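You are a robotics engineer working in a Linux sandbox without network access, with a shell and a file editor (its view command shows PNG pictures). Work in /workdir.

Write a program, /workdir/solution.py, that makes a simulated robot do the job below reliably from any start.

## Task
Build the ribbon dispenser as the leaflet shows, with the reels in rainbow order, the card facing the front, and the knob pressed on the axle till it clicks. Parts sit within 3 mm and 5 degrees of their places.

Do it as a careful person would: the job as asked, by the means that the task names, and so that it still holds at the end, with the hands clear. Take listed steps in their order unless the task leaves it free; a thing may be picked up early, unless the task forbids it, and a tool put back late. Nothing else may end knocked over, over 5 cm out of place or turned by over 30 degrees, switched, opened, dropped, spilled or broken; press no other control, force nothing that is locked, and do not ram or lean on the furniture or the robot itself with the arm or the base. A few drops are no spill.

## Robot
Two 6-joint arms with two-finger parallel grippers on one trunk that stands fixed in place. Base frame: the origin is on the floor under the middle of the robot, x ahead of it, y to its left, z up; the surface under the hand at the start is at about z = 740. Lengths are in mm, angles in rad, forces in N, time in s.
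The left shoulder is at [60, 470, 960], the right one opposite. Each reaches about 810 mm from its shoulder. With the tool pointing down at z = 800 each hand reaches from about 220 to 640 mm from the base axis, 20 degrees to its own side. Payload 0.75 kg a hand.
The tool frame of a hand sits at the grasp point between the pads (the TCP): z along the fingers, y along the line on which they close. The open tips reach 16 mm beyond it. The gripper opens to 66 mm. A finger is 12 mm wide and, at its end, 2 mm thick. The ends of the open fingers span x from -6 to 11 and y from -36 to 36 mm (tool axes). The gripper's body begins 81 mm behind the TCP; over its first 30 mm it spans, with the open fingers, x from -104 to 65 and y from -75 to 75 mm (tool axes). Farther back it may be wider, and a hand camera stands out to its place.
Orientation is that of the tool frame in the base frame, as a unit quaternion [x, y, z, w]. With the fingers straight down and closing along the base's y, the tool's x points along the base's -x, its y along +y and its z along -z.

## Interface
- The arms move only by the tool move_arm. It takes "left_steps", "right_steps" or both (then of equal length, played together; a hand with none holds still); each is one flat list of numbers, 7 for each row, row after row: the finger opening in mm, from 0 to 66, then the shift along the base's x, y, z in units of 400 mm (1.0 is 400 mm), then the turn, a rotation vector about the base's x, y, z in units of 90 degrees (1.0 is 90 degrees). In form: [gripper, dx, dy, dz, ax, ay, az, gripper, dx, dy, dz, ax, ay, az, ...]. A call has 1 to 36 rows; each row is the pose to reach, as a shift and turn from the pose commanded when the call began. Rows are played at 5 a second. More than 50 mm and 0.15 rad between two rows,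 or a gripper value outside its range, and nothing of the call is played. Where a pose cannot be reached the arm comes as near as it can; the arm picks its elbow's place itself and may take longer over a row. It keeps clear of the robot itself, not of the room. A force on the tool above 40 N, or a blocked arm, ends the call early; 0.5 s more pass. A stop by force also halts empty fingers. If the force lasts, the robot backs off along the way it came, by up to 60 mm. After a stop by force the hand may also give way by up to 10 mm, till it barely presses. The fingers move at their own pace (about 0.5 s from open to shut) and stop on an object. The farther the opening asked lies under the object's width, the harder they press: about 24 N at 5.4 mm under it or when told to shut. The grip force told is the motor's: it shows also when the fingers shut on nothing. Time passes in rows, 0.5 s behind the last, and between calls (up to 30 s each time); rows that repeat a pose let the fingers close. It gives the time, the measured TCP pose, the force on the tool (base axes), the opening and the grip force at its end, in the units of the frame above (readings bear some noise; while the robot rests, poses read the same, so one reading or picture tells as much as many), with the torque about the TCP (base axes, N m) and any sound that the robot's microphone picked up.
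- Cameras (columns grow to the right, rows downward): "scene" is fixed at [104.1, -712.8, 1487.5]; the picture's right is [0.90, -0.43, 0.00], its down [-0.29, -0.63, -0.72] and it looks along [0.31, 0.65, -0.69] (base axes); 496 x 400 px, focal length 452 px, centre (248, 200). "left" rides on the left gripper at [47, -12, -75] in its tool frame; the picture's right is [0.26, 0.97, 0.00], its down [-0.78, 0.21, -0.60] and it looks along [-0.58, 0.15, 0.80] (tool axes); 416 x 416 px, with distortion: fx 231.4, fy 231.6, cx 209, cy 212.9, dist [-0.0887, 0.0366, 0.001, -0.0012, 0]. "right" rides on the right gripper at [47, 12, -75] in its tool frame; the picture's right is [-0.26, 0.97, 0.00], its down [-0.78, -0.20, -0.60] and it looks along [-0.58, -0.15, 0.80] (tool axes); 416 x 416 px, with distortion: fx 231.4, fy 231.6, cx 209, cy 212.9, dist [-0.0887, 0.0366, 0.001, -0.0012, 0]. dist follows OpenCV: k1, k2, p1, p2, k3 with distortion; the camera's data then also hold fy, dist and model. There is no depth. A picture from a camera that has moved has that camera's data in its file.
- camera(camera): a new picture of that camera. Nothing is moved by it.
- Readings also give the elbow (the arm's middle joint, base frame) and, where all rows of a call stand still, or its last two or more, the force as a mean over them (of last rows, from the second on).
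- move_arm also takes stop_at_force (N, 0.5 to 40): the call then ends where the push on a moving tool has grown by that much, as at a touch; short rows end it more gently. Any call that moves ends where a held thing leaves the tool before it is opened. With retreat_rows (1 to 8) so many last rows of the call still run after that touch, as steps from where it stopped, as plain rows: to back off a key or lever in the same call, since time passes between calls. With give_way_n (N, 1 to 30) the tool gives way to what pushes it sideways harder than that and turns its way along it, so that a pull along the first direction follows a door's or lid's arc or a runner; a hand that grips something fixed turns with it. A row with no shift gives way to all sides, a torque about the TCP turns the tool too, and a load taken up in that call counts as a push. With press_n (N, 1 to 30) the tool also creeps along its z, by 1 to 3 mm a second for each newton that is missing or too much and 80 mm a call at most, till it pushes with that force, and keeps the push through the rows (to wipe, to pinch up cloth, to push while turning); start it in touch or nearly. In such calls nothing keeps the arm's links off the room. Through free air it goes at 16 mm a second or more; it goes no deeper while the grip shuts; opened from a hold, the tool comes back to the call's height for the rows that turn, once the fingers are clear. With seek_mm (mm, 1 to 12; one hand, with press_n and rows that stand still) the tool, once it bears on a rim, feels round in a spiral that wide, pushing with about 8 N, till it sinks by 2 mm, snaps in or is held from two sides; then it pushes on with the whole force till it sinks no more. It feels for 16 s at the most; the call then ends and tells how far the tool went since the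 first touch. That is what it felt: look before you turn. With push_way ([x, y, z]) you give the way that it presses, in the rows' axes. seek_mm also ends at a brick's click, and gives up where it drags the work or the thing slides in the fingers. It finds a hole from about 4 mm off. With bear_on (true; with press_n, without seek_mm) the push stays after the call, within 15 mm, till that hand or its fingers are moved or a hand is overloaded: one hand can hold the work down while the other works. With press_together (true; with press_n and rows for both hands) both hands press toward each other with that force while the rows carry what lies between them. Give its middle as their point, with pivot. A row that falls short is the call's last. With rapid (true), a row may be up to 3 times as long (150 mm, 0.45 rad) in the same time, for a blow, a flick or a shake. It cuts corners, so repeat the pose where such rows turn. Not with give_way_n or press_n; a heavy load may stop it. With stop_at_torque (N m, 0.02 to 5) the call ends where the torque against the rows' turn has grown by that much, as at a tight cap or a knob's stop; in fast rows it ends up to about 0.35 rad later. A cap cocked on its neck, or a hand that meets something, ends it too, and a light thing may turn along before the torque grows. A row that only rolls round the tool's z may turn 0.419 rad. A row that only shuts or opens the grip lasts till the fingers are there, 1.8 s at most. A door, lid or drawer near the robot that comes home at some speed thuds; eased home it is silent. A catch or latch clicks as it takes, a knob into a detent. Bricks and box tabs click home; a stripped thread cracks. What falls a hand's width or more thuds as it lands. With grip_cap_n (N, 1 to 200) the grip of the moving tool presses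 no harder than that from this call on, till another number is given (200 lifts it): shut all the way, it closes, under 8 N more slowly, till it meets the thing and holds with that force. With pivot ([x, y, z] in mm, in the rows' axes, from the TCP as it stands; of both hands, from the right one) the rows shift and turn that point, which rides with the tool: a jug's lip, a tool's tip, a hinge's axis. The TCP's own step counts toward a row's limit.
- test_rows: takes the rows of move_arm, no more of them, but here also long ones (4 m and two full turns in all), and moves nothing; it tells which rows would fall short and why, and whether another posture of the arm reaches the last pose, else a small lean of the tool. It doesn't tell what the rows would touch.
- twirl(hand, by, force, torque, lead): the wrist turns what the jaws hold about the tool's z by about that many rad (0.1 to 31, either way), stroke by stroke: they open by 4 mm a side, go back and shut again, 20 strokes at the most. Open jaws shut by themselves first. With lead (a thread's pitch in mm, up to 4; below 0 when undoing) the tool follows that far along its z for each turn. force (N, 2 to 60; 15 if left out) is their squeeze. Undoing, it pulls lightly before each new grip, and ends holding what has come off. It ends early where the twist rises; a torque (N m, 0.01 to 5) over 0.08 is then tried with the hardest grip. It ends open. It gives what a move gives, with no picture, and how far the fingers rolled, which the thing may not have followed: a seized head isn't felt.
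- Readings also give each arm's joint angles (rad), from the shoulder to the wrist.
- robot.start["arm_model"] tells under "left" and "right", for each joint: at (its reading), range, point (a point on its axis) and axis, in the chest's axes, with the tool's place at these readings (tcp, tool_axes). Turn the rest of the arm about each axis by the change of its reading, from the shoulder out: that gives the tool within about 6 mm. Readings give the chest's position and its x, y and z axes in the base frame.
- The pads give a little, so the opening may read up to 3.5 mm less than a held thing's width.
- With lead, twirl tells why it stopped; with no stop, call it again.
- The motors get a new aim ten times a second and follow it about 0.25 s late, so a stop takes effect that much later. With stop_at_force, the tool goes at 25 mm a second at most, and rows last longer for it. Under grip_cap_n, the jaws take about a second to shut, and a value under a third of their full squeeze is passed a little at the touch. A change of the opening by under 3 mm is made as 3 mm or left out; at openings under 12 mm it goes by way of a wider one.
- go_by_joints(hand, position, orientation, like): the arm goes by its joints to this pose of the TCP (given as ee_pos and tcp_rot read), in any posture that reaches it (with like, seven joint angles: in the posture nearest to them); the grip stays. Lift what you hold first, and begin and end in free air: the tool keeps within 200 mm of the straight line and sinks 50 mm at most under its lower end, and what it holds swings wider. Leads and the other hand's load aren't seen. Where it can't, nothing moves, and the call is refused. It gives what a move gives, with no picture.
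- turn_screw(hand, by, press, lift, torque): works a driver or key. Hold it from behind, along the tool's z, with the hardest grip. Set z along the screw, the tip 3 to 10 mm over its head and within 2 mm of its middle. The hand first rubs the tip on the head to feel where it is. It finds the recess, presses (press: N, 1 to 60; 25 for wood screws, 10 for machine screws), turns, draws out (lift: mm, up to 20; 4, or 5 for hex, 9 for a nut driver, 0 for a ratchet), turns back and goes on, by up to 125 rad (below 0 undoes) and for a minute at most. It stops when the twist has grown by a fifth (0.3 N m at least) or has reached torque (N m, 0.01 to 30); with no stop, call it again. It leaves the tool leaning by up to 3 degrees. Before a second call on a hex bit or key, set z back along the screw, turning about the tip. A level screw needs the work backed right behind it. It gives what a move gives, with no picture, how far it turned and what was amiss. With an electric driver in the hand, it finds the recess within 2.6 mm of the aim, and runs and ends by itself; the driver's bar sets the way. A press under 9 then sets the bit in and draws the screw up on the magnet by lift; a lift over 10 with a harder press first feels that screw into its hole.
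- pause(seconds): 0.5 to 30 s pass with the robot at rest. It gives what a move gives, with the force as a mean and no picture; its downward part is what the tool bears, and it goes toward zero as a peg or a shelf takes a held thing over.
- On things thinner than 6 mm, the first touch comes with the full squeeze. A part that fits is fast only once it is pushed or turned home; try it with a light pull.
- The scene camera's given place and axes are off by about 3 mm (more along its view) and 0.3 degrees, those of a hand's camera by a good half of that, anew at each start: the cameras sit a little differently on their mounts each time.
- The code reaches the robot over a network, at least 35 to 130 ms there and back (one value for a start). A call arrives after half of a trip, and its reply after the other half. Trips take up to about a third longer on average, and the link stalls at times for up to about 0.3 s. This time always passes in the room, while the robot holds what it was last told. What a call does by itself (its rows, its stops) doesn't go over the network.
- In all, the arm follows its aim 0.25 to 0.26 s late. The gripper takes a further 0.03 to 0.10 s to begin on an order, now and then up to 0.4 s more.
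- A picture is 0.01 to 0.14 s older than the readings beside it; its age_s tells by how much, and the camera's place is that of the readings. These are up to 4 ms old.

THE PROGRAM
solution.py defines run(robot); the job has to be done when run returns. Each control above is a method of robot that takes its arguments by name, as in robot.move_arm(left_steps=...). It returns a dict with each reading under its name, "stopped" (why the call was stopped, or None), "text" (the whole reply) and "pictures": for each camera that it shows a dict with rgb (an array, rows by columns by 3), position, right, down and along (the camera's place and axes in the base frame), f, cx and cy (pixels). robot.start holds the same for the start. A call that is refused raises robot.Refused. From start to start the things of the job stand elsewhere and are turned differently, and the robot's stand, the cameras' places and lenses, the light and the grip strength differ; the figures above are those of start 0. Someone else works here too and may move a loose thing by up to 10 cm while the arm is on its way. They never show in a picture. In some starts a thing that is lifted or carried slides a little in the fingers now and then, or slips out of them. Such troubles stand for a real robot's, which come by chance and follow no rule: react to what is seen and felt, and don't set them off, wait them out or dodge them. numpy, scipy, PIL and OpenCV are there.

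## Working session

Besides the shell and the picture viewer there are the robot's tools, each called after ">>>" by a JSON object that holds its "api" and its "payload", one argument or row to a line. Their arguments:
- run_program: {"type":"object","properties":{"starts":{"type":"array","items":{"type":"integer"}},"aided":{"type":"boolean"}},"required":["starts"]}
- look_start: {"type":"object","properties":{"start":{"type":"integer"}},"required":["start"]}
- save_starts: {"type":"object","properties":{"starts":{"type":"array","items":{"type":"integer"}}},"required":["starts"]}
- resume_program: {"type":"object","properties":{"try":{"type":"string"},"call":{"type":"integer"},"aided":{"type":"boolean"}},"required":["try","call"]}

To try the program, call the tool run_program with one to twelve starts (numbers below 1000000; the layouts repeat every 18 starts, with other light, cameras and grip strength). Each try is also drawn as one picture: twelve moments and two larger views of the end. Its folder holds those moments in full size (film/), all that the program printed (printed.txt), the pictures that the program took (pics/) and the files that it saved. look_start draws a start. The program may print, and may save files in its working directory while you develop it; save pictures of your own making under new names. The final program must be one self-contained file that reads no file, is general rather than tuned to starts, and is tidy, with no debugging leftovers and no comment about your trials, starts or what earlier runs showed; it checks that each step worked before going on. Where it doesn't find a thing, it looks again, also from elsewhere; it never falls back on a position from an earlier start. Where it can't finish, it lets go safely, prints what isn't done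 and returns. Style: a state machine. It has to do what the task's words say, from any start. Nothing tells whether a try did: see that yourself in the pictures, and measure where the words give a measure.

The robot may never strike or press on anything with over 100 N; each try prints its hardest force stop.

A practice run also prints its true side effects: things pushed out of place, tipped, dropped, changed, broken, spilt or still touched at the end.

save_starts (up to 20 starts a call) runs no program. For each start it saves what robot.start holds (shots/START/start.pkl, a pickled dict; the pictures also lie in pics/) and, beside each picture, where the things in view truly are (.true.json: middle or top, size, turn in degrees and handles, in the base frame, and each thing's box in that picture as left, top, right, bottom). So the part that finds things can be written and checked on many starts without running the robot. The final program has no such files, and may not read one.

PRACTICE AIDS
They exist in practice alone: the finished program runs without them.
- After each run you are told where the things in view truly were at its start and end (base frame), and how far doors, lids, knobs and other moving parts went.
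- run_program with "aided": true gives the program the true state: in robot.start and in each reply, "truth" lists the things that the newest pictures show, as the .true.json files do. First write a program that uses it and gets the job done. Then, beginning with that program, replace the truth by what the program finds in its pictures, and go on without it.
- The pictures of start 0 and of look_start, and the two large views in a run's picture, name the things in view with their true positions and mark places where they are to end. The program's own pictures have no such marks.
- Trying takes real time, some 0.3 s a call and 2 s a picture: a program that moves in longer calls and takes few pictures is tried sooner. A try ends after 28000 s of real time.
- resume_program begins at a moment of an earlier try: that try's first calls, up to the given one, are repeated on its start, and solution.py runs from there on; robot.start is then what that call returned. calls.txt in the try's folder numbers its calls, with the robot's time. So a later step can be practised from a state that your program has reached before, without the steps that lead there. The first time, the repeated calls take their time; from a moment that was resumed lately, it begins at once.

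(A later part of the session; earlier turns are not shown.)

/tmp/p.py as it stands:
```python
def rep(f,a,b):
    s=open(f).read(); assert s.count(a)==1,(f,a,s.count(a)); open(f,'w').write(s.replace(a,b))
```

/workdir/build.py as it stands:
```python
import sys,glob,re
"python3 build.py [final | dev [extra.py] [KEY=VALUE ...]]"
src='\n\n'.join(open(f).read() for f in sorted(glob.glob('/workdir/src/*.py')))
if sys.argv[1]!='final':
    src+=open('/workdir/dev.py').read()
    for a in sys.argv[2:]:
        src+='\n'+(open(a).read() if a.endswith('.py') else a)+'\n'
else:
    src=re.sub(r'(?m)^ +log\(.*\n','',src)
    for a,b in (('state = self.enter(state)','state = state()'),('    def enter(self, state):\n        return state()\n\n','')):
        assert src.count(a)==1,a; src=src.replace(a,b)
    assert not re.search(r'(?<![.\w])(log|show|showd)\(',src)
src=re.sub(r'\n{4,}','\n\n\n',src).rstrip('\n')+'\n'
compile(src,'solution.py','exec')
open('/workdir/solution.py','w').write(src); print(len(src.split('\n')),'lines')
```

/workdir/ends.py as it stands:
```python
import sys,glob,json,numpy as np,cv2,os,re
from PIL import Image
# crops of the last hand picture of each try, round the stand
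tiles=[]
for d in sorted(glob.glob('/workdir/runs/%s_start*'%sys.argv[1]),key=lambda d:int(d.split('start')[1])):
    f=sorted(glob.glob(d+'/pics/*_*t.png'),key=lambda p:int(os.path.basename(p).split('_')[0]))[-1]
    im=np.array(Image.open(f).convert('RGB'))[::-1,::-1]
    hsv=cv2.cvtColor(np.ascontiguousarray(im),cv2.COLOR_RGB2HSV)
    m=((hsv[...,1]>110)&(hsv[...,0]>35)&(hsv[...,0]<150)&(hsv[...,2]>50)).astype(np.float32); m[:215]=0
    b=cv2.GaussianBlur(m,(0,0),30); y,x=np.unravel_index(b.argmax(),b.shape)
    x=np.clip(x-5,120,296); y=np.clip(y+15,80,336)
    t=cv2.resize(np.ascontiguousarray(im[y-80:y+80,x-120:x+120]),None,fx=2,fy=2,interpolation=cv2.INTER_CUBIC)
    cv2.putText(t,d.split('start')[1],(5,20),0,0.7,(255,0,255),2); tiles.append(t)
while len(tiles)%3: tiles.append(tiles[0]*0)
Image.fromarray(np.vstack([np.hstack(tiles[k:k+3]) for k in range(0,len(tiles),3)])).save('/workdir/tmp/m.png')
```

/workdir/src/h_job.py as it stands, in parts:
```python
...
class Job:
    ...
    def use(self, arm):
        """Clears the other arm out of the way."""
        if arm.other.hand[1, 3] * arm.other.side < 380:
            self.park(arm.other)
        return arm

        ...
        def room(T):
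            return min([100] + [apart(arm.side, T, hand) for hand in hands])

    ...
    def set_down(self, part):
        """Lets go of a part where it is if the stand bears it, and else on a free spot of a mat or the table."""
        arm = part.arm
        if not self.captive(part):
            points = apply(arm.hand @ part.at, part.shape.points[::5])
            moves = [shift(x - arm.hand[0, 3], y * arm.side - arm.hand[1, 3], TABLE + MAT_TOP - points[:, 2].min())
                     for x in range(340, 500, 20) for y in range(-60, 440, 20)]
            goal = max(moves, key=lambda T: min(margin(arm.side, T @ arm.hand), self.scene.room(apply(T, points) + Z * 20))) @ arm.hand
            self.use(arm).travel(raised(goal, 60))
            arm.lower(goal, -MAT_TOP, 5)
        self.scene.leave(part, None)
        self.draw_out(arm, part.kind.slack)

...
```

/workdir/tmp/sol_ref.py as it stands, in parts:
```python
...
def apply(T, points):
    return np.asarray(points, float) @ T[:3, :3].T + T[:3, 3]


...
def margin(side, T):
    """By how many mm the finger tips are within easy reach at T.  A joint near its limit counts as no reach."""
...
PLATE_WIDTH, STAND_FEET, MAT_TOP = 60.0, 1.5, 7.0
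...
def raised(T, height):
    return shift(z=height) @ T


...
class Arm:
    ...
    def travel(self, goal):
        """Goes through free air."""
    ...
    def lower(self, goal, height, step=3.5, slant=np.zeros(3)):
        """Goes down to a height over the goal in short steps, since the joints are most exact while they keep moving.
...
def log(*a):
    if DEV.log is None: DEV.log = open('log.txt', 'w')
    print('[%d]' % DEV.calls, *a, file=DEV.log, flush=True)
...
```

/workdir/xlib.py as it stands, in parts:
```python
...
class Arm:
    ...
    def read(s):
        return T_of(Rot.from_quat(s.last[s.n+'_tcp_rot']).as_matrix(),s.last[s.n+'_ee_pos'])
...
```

```bash
cd /workdir/src; python3 - <<'E'
exec(open('/tmp/p.py').read())
rep('h_job.py','''            goal = max(moves, key=lambda T: min(margin(arm.side, T @ arm.hand), self.scene.room(apply(T, points) + Z * 20))) @ arm.hand
            self.use(arm).travel(raised(goal, 60))
            arm.lower(goal, -MAT_TOP, 5)
''','''            move = max(moves, key=lambda T: min(margin(arm.side, T @ arm.hand), self.scene.room(apply(T, points) + Z * 20)))
            goal = move @ arm.hand
            self.use(arm).travel(raised(goal, 60))
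            arm.lower(goal, -MAT_TOP, 5)
''')
E
cd ..; grep "=====" runs/057_start85/log.txt | sed -n 1,14p; grep -n "FIRST\|RESUME\|STOP" dev.py
```

```text
[0] ===== look_around reel t=0 real 0
[14] ===== calibrate reel t=24 real 15
[54] ===== choose red reel t=102 real 69
[54] ===== drag_stand red reel t=102 real 69
[82] ===== choose red reel t=136 real 91
[82] ===== take red reel t=136 real 91
[103] ===== choose red reel t=161 real 104
[103] ===== put red reel t=161 real 104
[127] ===== let_go red reel t=186 real 123
[131] ===== confirm red reel t=191 real 125
[133] ===== choose orange reel t=192 real 127
[133] ===== take orange reel t=192 real 127
[154] ===== choose orange reel t=219 real 140
[154] ===== put orange reel t=219 real 141
108:    if STOP and STOP(self, state.__name__): log('STOP'); return None
114:        if isinstance(RESUME, list):
115:            globals()['RESUME'] = min(RESUME, key=lambda p: abs([float(l.split('t=')[1].split()[0]) for l in open(p.split('/ck/')[0] + '/log.txt') if l.startswith('[%s] =====' % os.path.basename(p)[:-4])][0] - robot.start.get('t', 0)))
116:        if RESUME:
117:            DEV.calls = int(os.path.basename(RESUME)[:-4])
118:            job = _U(open(RESUME, 'rb')).load(); state = getattr(job, FIRST or job.dev_state)
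129:RESUME = FIRST = STOP = AFTER = None
```

```bash
cd /workdir; python3 build.py dev "RESUME='/workdir/runs/057_start85/ck/154.pkl'" "FIRST='finish'"
```

```text
2201 lines
```

>>> {"api": "resume_program", "payload": {
  "try": "057_start85",
  "call": 154
}}

```text
start 85: the program ran to its end; ended at 256 s after 28 calls; force stops 0; side effects: none; picture: runs/058_start85/film.png
truly, at the start (base frame, mm): ribbon stand middle [385.0, -105.0, 776.0], turned 38.0 degrees; ribbon reel middle [470.0, 207.0, 772.0], turned 179.0 degrees; ribbon reel middle [374.0, 148.0, 772.0], turned 179.0 degrees; ribbon reel middle [469.0, 87.0, 772.0], turned 179.0 degrees; ribbon reel middle [376.0, 268.0, 772.0], turned 179.0 degrees; ribbon reel middle [374.0, 88.0, 772.0], turned 179.0 degrees; ribbon reel middle [469.0, 147.0, 772.0], turned 179.0 degrees; ribbon reel middle [375.0, 208.0, 772.0], turned 179.0 degrees; ribbon reel middle [471.0, 267.0, 772.0], turned 179.0 degrees; plywood divider middle [464.0, -343.0, 782.0], turned 0.0 degrees; plywood divider middle [464.0, -381.0, 782.0], turned 0.0 degrees; plywood divider middle [464.0, -419.0, 782.0], turned 0.0 degrees; plywood divider middle [463.0, -457.0, 782.0], turned 0.0 degrees; plywood divider middle [463.0, -495.0, 782.0], turned 0.0 degrees; plywood divider middle [463.0, -533.0, 782.0], turned 0.0 degrees; plywood divider middle [463.0, -571.0, 782.0], turned 0.0 degrees
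truly, at the end (base frame, mm): ribbon stand middle [389.0, -108.0, 776.0], turned 24.0 degrees; ribbon reel middle [299.0, -124.0, 781.0], turned -66.0 degrees; ribbon reel middle [338.0, -2.0, 765.0], turned 180.0 degrees; ribbon reel middle [469.0, 88.0, 772.0], turned 179.0 degrees; ribbon reel middle [375.0, 269.0, 772.0], turned 180.0 degrees; ribbon reel middle [374.0, 89.0, 772.0], turned 180.0 degrees; ribbon reel middle [469.0, 148.0, 772.0], turned 179.0 degrees; ribbon reel middle [374.0, 209.0, 772.0], turned 180.0 degrees; ribbon reel middle [470.0, 268.0, 773.0], turned 179.0 degrees; plywood divider middle [464.0, -343.0, 782.0], turned 0.0 degrees; plywood divider middle [464.0, -381.0, 782.0], turned 0.0 degrees; plywood divider middle [464.0, -419.0, 782.0], turned 0.0 degrees; plywood divider middle [463.0, -457.0, 782.0], turned 0.0 degrees; plywood divider middle [463.0, -495.0, 782.0], turned 0.0 degrees; plywood divider middle [463.0, -533.0, 782.0], turned 0.0 degrees; plywood divider middle [463.0, -571.0, 782.0], turned 0.0 degrees
Not done: orange reel, yellow reel, green reel, teal reel, blue reel, purple reel, pink reel, divider 1, divider 2, divider 3, divider 4, divider 5, divider 6, divider 7, axle, knob, guide bar, card.
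calls 182 sim 256 s, real 19 s
```

```bash
cd /workdir; python3 build.py final; cp solution.py solution_final_059.py; md5sum solution.py; grep -c "log(" solution.py
```

```text
2046 lines
409ae9f71d124aba5a6815f7e846ac0d  solution.py
1
```

>>> {"api": "run_program", "payload": {
  "starts": [95,96,97,98,99,100,101,102,103,104,105,106]
}}

```text
start 95: the program ran to its end; ended at 1716 s after 1435 calls; force stops 0; side effects: none; picture: runs/059_start95/film.png
truly, at the start (base frame, mm): ribbon stand middle [513.0, 80.0, 776.0], turned 3.0 degrees; ribbon reel middle [583.0, 410.0, 772.0], turned 178.0 degrees; ribbon reel middle [486.0, 354.0, 772.0], turned 178.0 degrees; ribbon reel middle [579.0, 290.0, 772.0], turned 178.0 degrees; ribbon reel middle [491.0, 474.0, 772.0], turned 178.0 degrees; ribbon reel middle [484.0, 294.0, 772.0], turned 178.0 degrees; ribbon reel middle [581.0, 350.0, 772.0], turned 178.0 degrees; ribbon reel middle [488.0, 414.0, 772.0], turned 178.0 degrees; ribbon reel middle [586.0, 470.0, 772.0], turned 178.0 degrees; plywood divider middle [565.0, -130.0, 782.0], turned 2.0 degrees; plywood divider middle [566.0, -168.0, 782.0], turned 2.0 degrees; plywood divider middle [568.0, -206.0, 782.0], turned 2.0 degrees; plywood divider middle [569.0, -244.0, 782.0], turned 2.0 degrees; plywood divider middle [570.0, -281.0, 782.0], turned 2.0 degrees; plywood divider middle [571.0, -319.0, 782.0], turned 2.0 degrees; plywood divider middle [573.0, -357.0, 782.0], turned 2.0 degrees
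truly, at the end (base frame, mm): ribbon stand middle [439.0, 30.0, 776.0], turned -72.0 degrees; ribbon reel middle [432.0, 120.0, 781.0], turned -162.0 degrees; ribbon reel middle [441.0, 96.0, 781.0], turned 18.0 degrees; ribbon reel middle [447.0, 72.0, 780.0], turned 18.0 degrees; ribbon reel middle [455.0, 48.0, 781.0], turned -162.0 degrees; ribbon reel middle [464.0, 25.0, 781.0], turned -162.0 degrees; ribbon reel middle [472.0, 2.0, 780.0], turned -162.0 degrees; ribbon reel middle [478.0, -23.0, 780.0], turned -162.0 degrees; ribbon reel middle [486.0, -47.0, 781.0], turned -162.0 degrees; plywood divider middle [437.0, 108.0, 790.0], turned 18.0 degrees; plywood divider middle [444.0, 84.0, 790.0], turned 18.0 degrees; plywood divider middle [452.0, 61.0, 790.0], turned 18.0 degrees; plywood divider middle [460.0, 37.0, 790.0], turned 18.0 degrees; plywood divider middle [467.0, 13.0, 790.0], turned 18.0 degrees; plywood divider middle [475.0, -11.0, 790.0], turned 18.0 degrees; plywood divider middle [483.0, -35.0, 790.0], turned 18.0 degrees
Trouble: the pink reel does not sit right.
The dispenser is built.

start 96: the program ran to its end; ended at 1529 s after 1326 calls; force stops 0; side effects: none; picture: runs/059_start96/film.png
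truly, at the start (base frame, mm): ribbon stand middle [444.0, -39.0, 776.0], turned -62.0 degrees; ribbon reel middle [529.0, 282.0, 772.0], turned -178.0 degrees; ribbon reel middle [436.0, 219.0, 772.0], turned -178.0 degrees; ribbon reel middle [533.0, 162.0, 772.0], turned -178.0 degrees; ribbon reel middle [432.0, 339.0, 772.0], turned -178.0 degrees; ribbon reel middle [438.0, 159.0, 772.0], turned -178.0 degrees; ribbon reel middle [531.0, 222.0, 772.0], turned -178.0 degrees; ribbon reel middle [434.0, 279.0, 772.0], turned -178.0 degrees; ribbon reel middle [527.0, 342.0, 772.0], turned -178.0 degrees; plywood divider middle [512.0, -206.0, 782.0], turned 1.0 degrees; plywood divider middle [513.0, -244.0, 782.0], turned 1.0 degrees; plywood divider middle [514.0, -282.0, 782.0], turned 1.0 degrees; plywood divider middle [515.0, -320.0, 782.0], turned 1.0 degrees; plywood divider middle [516.0, -358.0, 782.0], turned 1.0 degrees; plywood divider middle [517.0, -396.0, 782.0], turned 1.0 degrees; plywood divider middle [518.0, -434.0, 782.0], turned 1.0 degrees
truly, at the end (base frame, mm): ribbon stand middle [453.0, -19.0, 776.0], turned -109.0 degrees; ribbon reel middle [502.0, 56.0, 781.0], turned 161.0 degrees; ribbon reel middle [493.0, 32.0, 781.0], turned -20.0 degrees; ribbon reel middle [486.0, 9.0, 781.0], turned -19.0 degrees; ribbon reel middle [477.0, -14.0, 781.0], turned -19.0 degrees; ribbon reel middle [469.0, -38.0, 781.0], turned -19.0 degrees; ribbon reel middle [460.0, -61.0, 781.0], turned -19.0 degrees; ribbon reel middle [451.0, -85.0, 781.0], turned -19.0 degrees; ribbon reel middle [445.0, -110.0, 780.0], turned -19.0 degrees; plywood divider middle [497.0, 45.0, 790.0], turned 161.0 degrees; plywood divider middle [489.0, 21.0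, 790.0], turned 160.0 degrees; plywood divider middle [481.0, -3.0, 790.0], turned 160.0 degrees; plywood divider middle [472.0, -28.0, 791.0], turned 161.0 degrees; plywood divider middle [464.0, -52.0, 791.0], turned -19.0 degrees; plywood divider middle [456.0, -73.0, 790.0], turned -19.0 degrees; plywood divider middle [448.0, -97.0, 790.0], turned -20.0 degrees
The dispenser is built.

start 97: the program ran to its end; ended at 1545 s after 1320 calls; force stops 0; side effects: none; picture: runs/059_start97/film.png
truly, at the start (base frame, mm): ribbon stand middle [412.0, -81.0, 776.0], turned 105.0 degrees; ribbon reel middle [475.0, 257.0, 772.0], turned 175.0 degrees; ribbon reel middle [375.0, 205.0, 772.0], turned 175.0 degrees; ribbon reel middle [465.0, 138.0, 772.0], turned 175.0 degrees; ribbon reel middle [385.0, 325.0, 772.0], turned 175.0 degrees; ribbon reel middle [370.0, 146.0, 772.0], turned 175.0 degrees; ribbon reel middle [470.0, 197.0, 772.0], turned 175.0 degrees; ribbon reel middle [380.0, 265.0, 772.0], turned 175.0 degrees; ribbon reel middle [480.0, 317.0, 772.0], turned 175.0 degrees; plywood divider middle [466.0, -253.0, 782.0], turned 4.0 degrees; plywood divider middle [468.0, -291.0, 782.0], turned 4.0 degrees; plywood divider middle [471.0, -329.0, 782.0], turned 4.0 degrees; plywood divider middle [473.0, -367.0, 782.0], turned 4.0 degrees; plywood divider middle [475.0, -405.0, 782.0], turned 4.0 degrees; plywood divider middle [478.0, -443.0, 782.0], turned 4.0 degrees; plywood divider middle [480.0, -480.0, 782.0], turned 4.0 degrees
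truly, at the end (base frame, mm): ribbon stand middle [409.0, -51.0, 776.0], turned -101.0 degrees; ribbon reel middle [449.0, 32.0, 780.0], turned -11.0 degrees; ribbon reel middle [443.0, 7.0, 781.0], turned -11.0 degrees; ribbon reel middle [438.0, -18.0, 781.0], turned -11.0 degrees; ribbon reel middle [434.0, -42.0, 781.0], turned 169.0 degrees; ribbon reel middle [428.0, -67.0, 781.0], turned 168.0 degrees; ribbon reel middle [424.0, -91.0, 781.0], turned 168.0 degrees; ribbon reel middle [417.0, -116.0, 781.0], turned 167.0 degrees; ribbon reel middle [412.0, -141.0, 781.0], turned -12.0 degrees; plywood divider middle [445.0, 19.0, 790.0], turned 169.0 degrees; plywood divider middle [440.0, -5.0, 790.0], turned 168.0 degrees; plywood divider middle [435.0, -30.0, 790.0], turned 168.0 degrees; plywood divider middle [430.0, -55.0, 790.0], turned 169.0 degrees; plywood divider middle [425.0, -81.0, 791.0], turned 169.0 degrees; plywood divider middle [420.0, -104.0, 790.0], turned 169.0 degrees; plywood divider middle [415.0, -128.0, 790.0], turned 169.0 degrees
The dispenser is built.

start 98: the program ran to its end; ended at 1695 s after 1399 calls; force stops 0; side effects: none; picture: runs/059_start98/film.png
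truly, at the start (base frame, mm): ribbon stand middle [437.0, -110.0, 776.0], turned 54.0 degrees; ribbon reel middle [523.0, 221.0, 772.0], turned -177.0 degrees; ribbon reel middle [432.0, 156.0, 772.0], turned -177.0 degrees; ribbon reel middle [530.0, 101.0, 772.0], turned -177.0 degrees; ribbon reel middle [425.0, 275.0, 772.0], turned -177.0 degrees; ribbon reel middle [435.0, 96.0, 772.0], turned -177.0 degrees; ribbon reel middle [526.0, 161.0, 772.0], turned -177.0 degrees; ribbon reel middle [428.0, 216.0, 772.0], turned -177.0 degrees; ribbon reel middle [519.0, 281.0, 772.0], turned -177.0 degrees; plywood divider middle [529.0, -300.0, 782.0], turned -4.0 degrees; plywood divider middle [527.0, -338.0, 782.0], turned -4.0 degrees; plywood divider middle [524.0, -376.0, 782.0], turned -4.0 degrees; plywood divider middle [521.0, -414.0, 782.0], turned -4.0 degrees; plywood divider middle [519.0, -451.0, 782.0], turned -4.0 degrees; plywood divider middle [516.0, -489.0, 782.0], turned -4.0 degrees; plywood divider middle [514.0, -527.0, 782.0], turned -4.0 degrees
truly, at the end (base frame, mm): ribbon stand middle [395.0, -94.0, 776.0], turned -63.0 degrees; ribbon reel middle [375.0, -6.0, 780.0], turned -153.0 degrees; ribbon reel middle [385.0, -30.0, 780.0], turned -153.0 degrees; ribbon reel middle [397.0, -51.0, 781.0], turned -152.0 degrees; ribbon reel middle [410.0, -73.0, 780.0], turned -153.0 degrees; ribbon reel middle [420.0, -95.0, 781.0], turned -153.0 degrees; ribbon reel middle [431.0, -118.0, 781.0], turned -153.0 degrees; ribbon reel middle [443.0, -139.0, 781.0], turned -153.0 degrees; ribbon reel middle [455.0, -162.0, 781.0], turned -153.0 degrees; plywood divider middle [380.0, -18.0, 790.0], turned 27.0 degrees; plywood divider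 middle [391.0, -40.0, 790.0], turned 27.0 degrees; plywood divider middle [403.0, -62.0, 790.0], turned 27.0 degrees; plywood divider middle [415.0, -86.0, 791.0], turned 27.0 degrees; plywood divider middle [427.0, -108.0, 791.0], turned 27.0 degrees; plywood divider middle [437.0, -129.0, 790.0], turned 28.0 degrees; plywood divider middle [448.0, -151.0, 790.0], turned 27.0 degrees
Trouble: the left arm was stopped.
The dispenser is built.

start 99: the program ran to its end; ended at 1541 s after 1322 calls; force stops 0; side effects: none; picture: runs/059_start99/film.png
truly, at the start (base frame, mm): ribbon stand middle [484.0, -16.0, 776.0], turned 57.0 degrees; ribbon reel middle [533.0, 289.0, 772.0], turned -179.0 degrees; ribbon reel middle [439.0, 227.0, 772.0], turned -179.0 degrees; ribbon reel middle [535.0, 169.0, 772.0], turned -179.0 degrees; ribbon reel middle [437.0, 347.0, 772.0], turned -179.0 degrees; ribbon reel middle [440.0, 167.0, 772.0], turned -179.0 degrees; ribbon reel middle [534.0, 229.0, 772.0], turned -179.0 degrees; ribbon reel middle [438.0, 287.0, 772.0], turned -179.0 degrees; ribbon reel middle [532.0, 349.0, 772.0], turned -179.0 degrees; plywood divider middle [530.0, -214.0, 782.0], turned 2.0 degrees; plywood divider middle [531.0, -252.0, 782.0], turned 2.0 degrees; plywood divider middle [532.0, -290.0, 782.0], turned 2.0 degrees; plywood divider middle [533.0, -328.0, 782.0], turned 2.0 degrees; plywood divider middle [534.0, -366.0, 782.0], turned 2.0 degrees; plywood divider middle [535.0, -404.0, 782.0], turned 2.0 degrees; plywood divider middle [536.0, -442.0, 782.0], turned 2.0 degrees
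truly, at the end (base frame, mm): ribbon stand middle [404.0, -60.0, 776.0], turned -71.0 degrees; ribbon reel middle [394.0, 30.0, 781.0], turned -160.0 degrees; ribbon reel middle [402.0, 6.0, 781.0], turned -160.0 degrees; ribbon reel middle [411.0, -17.0, 781.0], turned -161.0 degrees; ribbon reel middle [419.0, -42.0, 780.0], turned -161.0 degrees; ribbon reel middle [428.0, -64.0, 781.0], turned -161.0 degrees; plywood divider middle [399.0, 18.0, 790.0], turned -160.0 degrees; plywood divider middle [407.0, -6.0, 790.0], turned -160.0 degrees; plywood divider middle [415.0, -29.0, 790.0], turned 20.0 degrees; plywood divider middle [424.0, -53.0, 790.0], turned 20.0 degrees; plywood divider middle [433.0, -78.0, 791.0], turned 19.0 degrees; plywood divider middle [440.0, -100.0, 790.0], turned 19.0 degrees; plywood divider middle [448.0, -123.0, 790.0], turned 19.0 degrees; guide bar middle [380.0, -68.0, 773.0], turned -70.0 degrees; name card middle [359.0, -75.0, 769.0], turned -70.0 degrees; axle knob middle [386.0, 56.0, 780.0], turned 20.0 degrees
The dispenser is built.

start 100: the program ran to its end; ended at 1557 s after 1357 calls; force stops 0; side effects: none; picture: runs/059_start100/film.png
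truly, at the start (base frame, mm): ribbon stand middle [546.0, 30.0, 776.0], turned -159.0 degrees; ribbon reel middle [619.0, 394.0, 772.0], turned -176.0 degrees; ribbon reel middle [529.0, 327.0, 772.0], turned -176.0 degrees; ribbon reel middle [628.0, 274.0, 772.0], turned -176.0 degrees; ribbon reel middle [519.0, 447.0, 772.0], turned -176.0 degrees; ribbon reel middle [533.0, 267.0, 772.0], turned -176.0 degrees; ribbon reel middle [623.0, 334.0, 772.0], turned -176.0 degrees; ribbon reel middle [524.0, 387.0, 772.0], turned -176.0 degrees; ribbon reel middle [614.0, 454.0, 772.0], turned -176.0 degrees; plywood divider middle [625.0, -177.0, 782.0], turned 1.0 degrees; plywood divider middle [626.0, -215.0, 782.0], turned 1.0 degrees; plywood divider middle [627.0, -253.0, 782.0], turned 1.0 degrees; plywood divider middle [628.0, -291.0, 782.0], turned 1.0 degrees; plywood divider middle [628.0, -329.0, 782.0], turned 1.0 degrees; plywood divider middle [629.0, -367.0, 782.0], turned 1.0 degrees; plywood divider middle [630.0, -405.0, 782.0], turned 1.0 degrees
truly, at the end (base frame, mm): ribbon stand middle [490.0, -19.0, 776.0], turned -74.0 degrees; ribbon reel middle [487.0, 71.0, 781.0], turned 16.0 degrees; ribbon reel middle [492.0, 46.0, 780.0], turned 16.0 degrees; ribbon reel middle [500.0, 22.0, 781.0], turned -164.0 degrees; ribbon reel middle [507.0, -2.0, 780.0], turned 16.0 degrees; ribbon reel middle [514.0, -25.0, 781.0], turned 16.0 degrees; ribbon reel middle [521.0, -49.0, 780.0], turned 17.0 degrees; ribbon reel middle [527.0, -73.0, 781.0], turned 17.0 degrees; ribbon reel middle [534.0, -97.0, 781.0], turned 17.0 degrees; plywood divider middle [489.0, 58.0, 790.0], turned 16.0 degrees; plywood divider middle [496.0, 34.0, 790.0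], turned 16.0 degrees; plywood divider middle [503.0, 10.0, 790.0], turned 16.0 degrees; plywood divider middle [510.0, -13.0, 790.0], turned 16.0 degrees; plywood divider middle [518.0, -38.0, 790.0], turned 16.0 degrees; plywood divider middle [525.0, -61.0, 790.0], turned 17.0 degrees; plywood divider middle [532.0, -85.0, 790.0], turned 17.0 degrees
The dispenser is built.

start 101: the program ran to its end; ended at 1578 s after 1320 calls; force stops 0; side effects: none; picture: runs/059_start101/film.png
truly, at the start (base frame, mm): ribbon stand middle [409.0, 12.0, 776.0], turned 161.0 degrees; ribbon reel middle [465.0, 329.0, 772.0], turned 179.0 degrees; ribbon reel middle [370.0, 270.0, 772.0], turned 179.0 degrees; ribbon reel middle [464.0, 209.0, 772.0], turned 179.0 degrees; ribbon reel middle [371.0, 390.0, 772.0], turned 179.0 degrees; ribbon reel middle [369.0, 210.0, 772.0], turned 179.0 degrees; ribbon reel middle [465.0, 269.0, 772.0], turned 179.0 degrees; ribbon reel middle [370.0, 330.0, 772.0], turned 179.0 degrees; ribbon reel middle [466.0, 389.0, 772.0], turned 179.0 degrees; plywood divider middle [472.0, -196.0, 782.0], turned -2.0 degrees; plywood divider middle [471.0, -234.0, 782.0], turned -2.0 degrees; plywood divider middle [469.0, -272.0, 782.0], turned -2.0 degrees; plywood divider middle [468.0, -310.0, 782.0], turned -2.0 degrees; plywood divider middle [466.0, -348.0, 782.0], turned -2.0 degrees; plywood divider middle [464.0, -386.0, 782.0], turned -2.0 degrees; plywood divider middle [463.0, -424.0, 782.0], turned -2.0 degrees
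truly, at the end (base frame, mm): ribbon stand middle [302.0, 20.0, 776.0], turned -83.0 degrees; ribbon reel middle [312.0, 110.0, 781.0], turned -173.0 degrees; ribbon reel middle [315.0, 84.0, 781.0], turned -173.0 degrees; ribbon reel middle [319.0, 60.0, 781.0], turned -173.0 degrees; ribbon reel middle [321.0, 35.0, 781.0], turned -173.0 degrees; ribbon reel middle [325.0, 10.0, 781.0], turned -173.0 degrees; ribbon reel middle [331.0, -40.0, 781.0], turned 6.0 degrees; plywood divider middle [314.0, 97.0, 790.0], turned 7.0 degrees; plywood divider middle [317.0, 73.0, 790.0], turned 7.0 degrees; plywood divider middle [320.0, 47.0, 790.0], turned 7.0 degrees; plywood divider middle [323.0, 21.0, 791.0], turned 7.0 degrees; plywood divider middle [326.0, -4.0, 791.0], turned 7.0 degrees; plywood divider middle [329.0, -27.0, 790.0], turned 7.0 degrees; plywood divider middle [332.0, -52.0, 790.0], turned 7.0 degrees; axle rod middle [323.0, 20.0, 780.0], turned -173.0 degrees; guide bar middle [278.0, 18.0, 773.0], turned -83.0 degrees
The dispenser is built.

start 102: the program ran to its end; ended at 1547 s after 1332 calls; force stops 0; side effects: none; picture: runs/059_start102/film.png
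truly, at the start (base frame, mm): ribbon stand middle [478.0, 65.0, 776.0], turned 34.0 degrees; ribbon reel middle [582.0, 403.0, 772.0], turned 180.0 degrees; ribbon reel middle [486.0, 344.0, 772.0], turned 180.0 degrees; ribbon reel middle [581.0, 283.0, 772.0], turned 180.0 degrees; ribbon reel middle [487.0, 464.0, 772.0], turned 180.0 degrees; ribbon reel middle [486.0, 284.0, 772.0], turned 180.0 degrees; ribbon reel middle [581.0, 343.0, 772.0], turned 180.0 degrees; ribbon reel middle [487.0, 404.0, 772.0], turned 180.0 degrees; ribbon reel middle [582.0, 463.0, 772.0], turned 180.0 degrees; plywood divider middle [582.0, -105.0, 782.0], turned -5.0 degrees; plywood divider middle [579.0, -143.0, 782.0], turned -5.0 degrees; plywood divider middle [576.0, -181.0, 782.0], turned -5.0 degrees; plywood divider middle [573.0, -219.0, 782.0], turned -5.0 degrees; plywood divider middle [570.0, -257.0, 782.0], turned -5.0 degrees; plywood divider middle [566.0, -294.0, 782.0], turned -5.0 degrees; axle rod middle [482.0, -211.0, 763.0], turned 175.0 degrees
truly, at the end (base frame, mm): ribbon stand middle [426.0, 86.0, 776.0], turned -104.0 degrees; ribbon reel middle [468.0, 167.0, 781.0], turned -14.0 degrees; ribbon reel middle [462.0, 143.0, 781.0], turned -14.0 degrees; ribbon reel middle [456.0, 117.0, 781.0], turned -14.0 degrees; ribbon reel middle [449.0, 93.0, 780.0], turned -14.0 degrees; ribbon reel middle [444.0, 69.0, 781.0], turned -14.0 degrees; ribbon reel middle [438.0, 46.0, 781.0], turned -14.0 degrees; ribbon reel middle [431.0, 21.0, 780.0], turned -14.0 degrees; ribbon reel middle [426.0, -4.0, 781.0], turned 166.0 degrees; plywood divider middle [465.0, 154.0, 790.0], turned 166.0 degrees; plywood divider middle [459.0, 130.0, 790.0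], turned 166.0 degrees; plywood divider middle [453.0, 105.0, 790.0], turned 166.0 degrees; plywood divider middle [447.0, 81.0, 790.0], turned 166.0 degrees; plywood divider middle [441.0, 57.0, 790.0], turned 167.0 degrees; plywood divider middle [435.0, 33.0, 790.0], turned 166.0 degrees; plywood divider middle [429.0, 9.0, 790.0], turned 166.0 degrees
The dispenser is built.

start 103: the program ran to its end; ended at 1582 s after 1327 calls; force stops 0; side effects: none; picture: runs/059_start103/film.png
truly, at the start (base frame, mm): ribbon stand middle [385.0, -105.0, 776.0], turned 38.0 degrees; ribbon reel middle [470.0, 207.0, 772.0], turned 179.0 degrees; ribbon reel middle [374.0, 148.0, 772.0], turned 179.0 degrees; ribbon reel middle [469.0, 87.0, 772.0], turned 179.0 degrees; ribbon reel middle [376.0, 268.0, 772.0], turned 179.0 degrees; ribbon reel middle [374.0, 88.0, 772.0], turned 179.0 degrees; ribbon reel middle [469.0, 147.0, 772.0], turned 179.0 degrees; ribbon reel middle [375.0, 208.0, 772.0], turned 179.0 degrees; ribbon reel middle [471.0, 267.0, 772.0], turned 179.0 degrees; plywood divider middle [464.0, -343.0, 782.0], turned 0.0 degrees; plywood divider middle [464.0, -381.0, 782.0], turned 0.0 degrees; plywood divider middle [464.0, -419.0, 782.0], turned 0.0 degrees; plywood divider middle [463.0, -457.0, 782.0], turned 0.0 degrees; plywood divider middle [463.0, -495.0, 782.0], turned 0.0 degrees; plywood divider middle [463.0, -533.0, 782.0], turned 0.0 degrees; plywood divider middle [463.0, -571.0, 782.0], turned 0.0 degrees
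truly, at the end (base frame, mm): ribbon stand middle [356.0, -130.0, 776.0], turned -57.0 degrees; ribbon reel middle [326.0, -45.0, 781.0], turned -147.0 degrees; ribbon reel middle [341.0, -66.0, 780.0], turned -147.0 degrees; ribbon reel middle [353.0, -86.0, 781.0], turned -147.0 degrees; ribbon reel middle [367.0, -108.0, 781.0], turned -147.0 degrees; ribbon reel middle [382.0, -128.0, 781.0], turned -147.0 degrees; ribbon reel middle [394.0, -149.0, 780.0], turned -147.0 degrees; ribbon reel middle [408.0, -171.0, 781.0], turned -146.0 degrees; ribbon reel middle [422.0, -192.0, 781.0], turned -146.0 degrees; plywood divider middle [333.0, -55.0, 790.0], turned 34.0 degrees; plywood divider middle [347.0, -76.0, 790.0], turned 33.0 degrees; plywood divider middle [360.0, -97.0, 790.0], turned 33.0 degrees; plywood divider middle [374.0, -118.0, 790.0], turned 33.0 degrees; plywood divider middle [388.0, -139.0, 790.0], turned 33.0 degrees; plywood divider middle [402.0, -160.0, 790.0], turned 33.0 degrees; plywood divider middle [415.0, -181.0, 790.0], turned 33.0 degrees
The dispenser is built.

start 104: the program ran to its end; ended at 1582 s after 1369 calls; force stops 0; side effects: none; picture: runs/059_start104/film.png
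truly, at the start (base frame, mm): ribbon stand middle [425.0, -132.0, 776.0], turned 55.0 degrees; ribbon reel middle [521.0, 189.0, 772.0], turned 179.0 degrees; ribbon reel middle [425.0, 130.0, 772.0], turned 179.0 degrees; ribbon reel middle [519.0, 69.0, 772.0], turned 179.0 degrees; ribbon reel middle [427.0, 250.0, 772.0], turned 179.0 degrees; ribbon reel middle [424.0, 70.0, 772.0], turned 179.0 degrees; ribbon reel middle [520.0, 129.0, 772.0], turned 179.0 degrees; ribbon reel middle [426.0, 190.0, 772.0], turned 179.0 degrees; ribbon reel middle [522.0, 249.0, 772.0], turned 179.0 degrees; plywood divider middle [527.0, -334.0, 782.0], turned -1.0 degrees; plywood divider middle [527.0, -372.0, 782.0], turned -1.0 degrees; plywood divider middle [526.0, -410.0, 782.0], turned -1.0 degrees; plywood divider middle [525.0, -448.0, 782.0], turned -1.0 degrees; plywood divider middle [524.0, -486.0, 782.0], turned -1.0 degrees; plywood divider middle [524.0, -524.0, 782.0], turned -1.0 degrees; plywood divider middle [523.0, -562.0, 782.0], turned -1.0 degrees
truly, at the end (base frame, mm): ribbon stand middle [400.0, -102.0, 776.0], turned -63.0 degrees; ribbon reel middle [378.0, -15.0, 781.0], turned -153.0 degrees; ribbon reel middle [391.0, -37.0, 781.0], turned -153.0 degrees; ribbon reel middle [401.0, -60.0, 781.0], turned -153.0 degrees; ribbon reel middle [414.0, -81.0, 780.0], turned -153.0 degrees; ribbon reel middle [425.0, -103.0, 780.0], turned -153.0 degrees; ribbon reel middle [436.0, -125.0, 781.0], turned -153.0 degrees; ribbon reel middle [448.0, -148.0, 780.0], turned -153.0 degrees; ribbon reel middle [458.0, -171.0, 780.0], turned -153.0 degrees; plywood divider middle [385.0, -26.0, 790.0], turned 27.0 degrees; plywood divider middle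 [396.0, -49.0, 790.0], turned 27.0 degrees; plywood divider middle [407.0, -71.0, 790.0], turned 27.0 degrees; plywood divider middle [420.0, -95.0, 791.0], turned 27.0 degrees; plywood divider middle [431.0, -117.0, 791.0], turned 27.0 degrees; plywood divider middle [442.0, -137.0, 790.0], turned 27.0 degrees; plywood divider middle [453.0, -160.0, 790.0], turned 27.0 degrees
The dispenser is built.

start 105: the program ran to its end; ended at 1643 s after 1355 calls; force stops 0; side effects: none; picture: runs/059_start105/film.png
truly, at the start (base frame, mm): ribbon stand middle [512.0, -54.0, 776.0], turned -11.0 degrees; ribbon reel middle [629.0, 269.0, 772.0], turned -179.0 degrees; ribbon reel middle [535.0, 207.0, 772.0], turned -179.0 degrees; ribbon reel middle [632.0, 149.0, 772.0], turned -179.0 degrees; ribbon reel middle [532.0, 327.0, 772.0], turned -179.0 degrees; ribbon reel middle [537.0, 147.0, 772.0], turned -179.0 degrees; ribbon reel middle [630.0, 209.0, 772.0], turned -179.0 degrees; ribbon reel middle [534.0, 267.0, 772.0], turned -179.0 degrees; ribbon reel middle [627.0, 329.0, 772.0], turned -179.0 degrees; plywood divider middle [640.0, -202.0, 782.0], turned -7.0 degrees; plywood divider middle [636.0, -240.0, 782.0], turned -7.0 degrees; plywood divider middle [614.0, -428.0, 782.0], turned -7.0 degrees; axle rod middle [537.0, -305.0, 763.0], turned 173.0 degrees; guide bar middle [463.0, -296.0, 760.0], turned -97.0 degrees; name card middle [447.0, 295.0, 761.0], turned -89.0 degrees; axle knob middle [451.0, 170.0, 758.0], turned 2.0 degrees
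truly, at the end (base frame, mm): ribbon stand middle [539.0, -19.0, 776.0], turned -82.0 degrees; ribbon reel middle [548.0, 70.0, 781.0], turned -172.0 degrees; ribbon reel middle [551.0, 45.0, 781.0], turned -173.0 degrees; ribbon reel middle [555.0, 20.0, 781.0], turned -172.0 degrees; ribbon reel middle [558.0, -4.0, 781.0], turned -172.0 degrees; ribbon reel middle [563.0, -29.0, 780.0], turned -172.0 degrees; ribbon reel middle [566.0, -54.0, 781.0], turned -172.0 degrees; ribbon reel middle [569.0, -79.0, 781.0], turned -172.0 degrees; ribbon reel middle [574.0, -103.0, 780.0], turned -172.0 degrees; plywood divider middle [549.0, 58.0, 790.0], turned 8.0 degrees; plywood divider middle [553.0, 33.0, 790.0], turned 8.0 degrees; plywood divider middle [556.0, 11.0, 791.0], turned 8.0 degrees; plywood divider middle [560.0, -16.0, 790.0], turned 8.0 degrees; plywood divider middle [564.0, -41.0, 790.0], turned 8.0 degrees; plywood divider middle [567.0, -66.0, 790.0], turned 9.0 degrees; plywood divider middle [571.0, -90.0, 790.0], turned 9.0 degrees
The dispenser is built.

start 106: the program ran to its end; ended at 1568 s after 1347 calls; force stops 0; side effects: none; picture: runs/059_start106/film.png
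truly, at the start (base frame, mm): ribbon stand middle [444.0, 34.0, 776.0], turned -56.0 degrees; ribbon reel middle [526.0, 345.0, 772.0], turned 180.0 degrees; ribbon reel middle [431.0, 285.0, 772.0], turned 180.0 degrees; ribbon reel middle [526.0, 225.0, 772.0], turned 180.0 degrees; ribbon reel middle [431.0, 405.0, 772.0], turned 180.0 degrees; ribbon reel middle [431.0, 225.0, 772.0], turned 180.0 degrees; ribbon reel middle [526.0, 285.0, 772.0], turned 180.0 degrees; ribbon reel middle [431.0, 345.0, 772.0], turned 180.0 degrees; ribbon reel middle [526.0, 405.0, 772.0], turned 180.0 degrees; plywood divider middle [541.0, -151.0, 782.0], turned -4.0 degrees; plywood divider middle [538.0, -189.0, 782.0], turned -4.0 degrees; plywood divider middle [535.0, -227.0, 782.0], turned -4.0 degrees; plywood divider middle [533.0, -265.0, 782.0], turned -4.0 degrees; plywood divider middle [530.0, -303.0, 782.0], turned -4.0 degrees; plywood divider middle [527.0, -341.0, 782.0], turned -4.0 degrees; plywood divider middle [525.0, -379.0, 782.0], turned -4.0 degrees
truly, at the end (base frame, mm): ribbon stand middle [431.0, 16.0, 776.0], turned -66.0 degrees; ribbon reel middle [415.0, 104.0, 781.0], turned -156.0 degrees; ribbon reel middle [426.0, 82.0, 780.0], turned -156.0 degrees; ribbon reel middle [435.0, 58.0, 781.0], turned -156.0 degrees; ribbon reel middle [445.0, 36.0, 781.0], turned 24.0 degrees; ribbon reel middle [456.0, 13.0, 781.0], turned 24.0 degrees; ribbon reel middle [466.0, -10.0, 780.0], turned -156.0 degrees; ribbon reel middle [477.0, -32.0, 781.0], turned -155.0 degrees; ribbon reel middle [486.0, -56.0, 781.0], turned -156.0 degrees; plywood divider middle [420.0, 93.0, 790.0], turned 24.0 degrees; plywood divider middle [430.0, 70.0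, 790.0], turned 24.0 degrees; plywood divider middle [441.0, 47.0, 790.0], turned 24.0 degrees; plywood divider middle [450.0, 26.0, 791.0], turned 24.0 degrees; plywood divider middle [460.0, 4.0, 791.0], turned 24.0 degrees; plywood divider middle [471.0, -21.0, 790.0], turned -156.0 degrees; plywood divider middle [481.0, -44.0, 790.0], turned -156.0 degrees
The dispenser is built.
```

```bash
cd /workdir; grep -n "log(" solution.py; python3 ends.py 059; head -c 600 runs/059_start98/calls.txt; echo; grep -n -i "stop\|thud\|left the\|slip" runs/059_start98/calls.txt | cut -c1-400 | head; ls runs/059_start98
```

```text
1324:    logs = np.log(np.array(colours, float) + 8)
1 3.2 s move_arm
2 4.0 s go_by_joints
3 6.0 s move_arm
4 6.8 s go_by_joints
5 9.2 s move_arm
6 10.3 s pause
7 10.4 s camera
8 15.6 s move_arm
9 16.4 s go_by_joints
10 18.4 s move_arm
11 19.5 s pause
12 19.6 s camera
13 22.7 s move_arm
14 23.5 s go_by_joints
15 25.9 s move_arm
16 27.0 s pause
17 27.1 s camera
18 30.9 s move_arm
19 32.0 s pause
20 32.1 s camera
21 37.9 s move_arm
22 39.0 s pause
23 39.1 s camera
24 43.8 s move_arm
25 44.9 s pause
26 45.0 s camera
27 48.2 s move_arm
28 49.3 s pause
29 49.4 s camera
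30 54.6 s move_arm
31 55.7 s pause
32 55.8 s camera
33 60.8 s move_arm
34 61.6 s g
calls.txt
film
film.png
pics
printed.txt
solution.py
```

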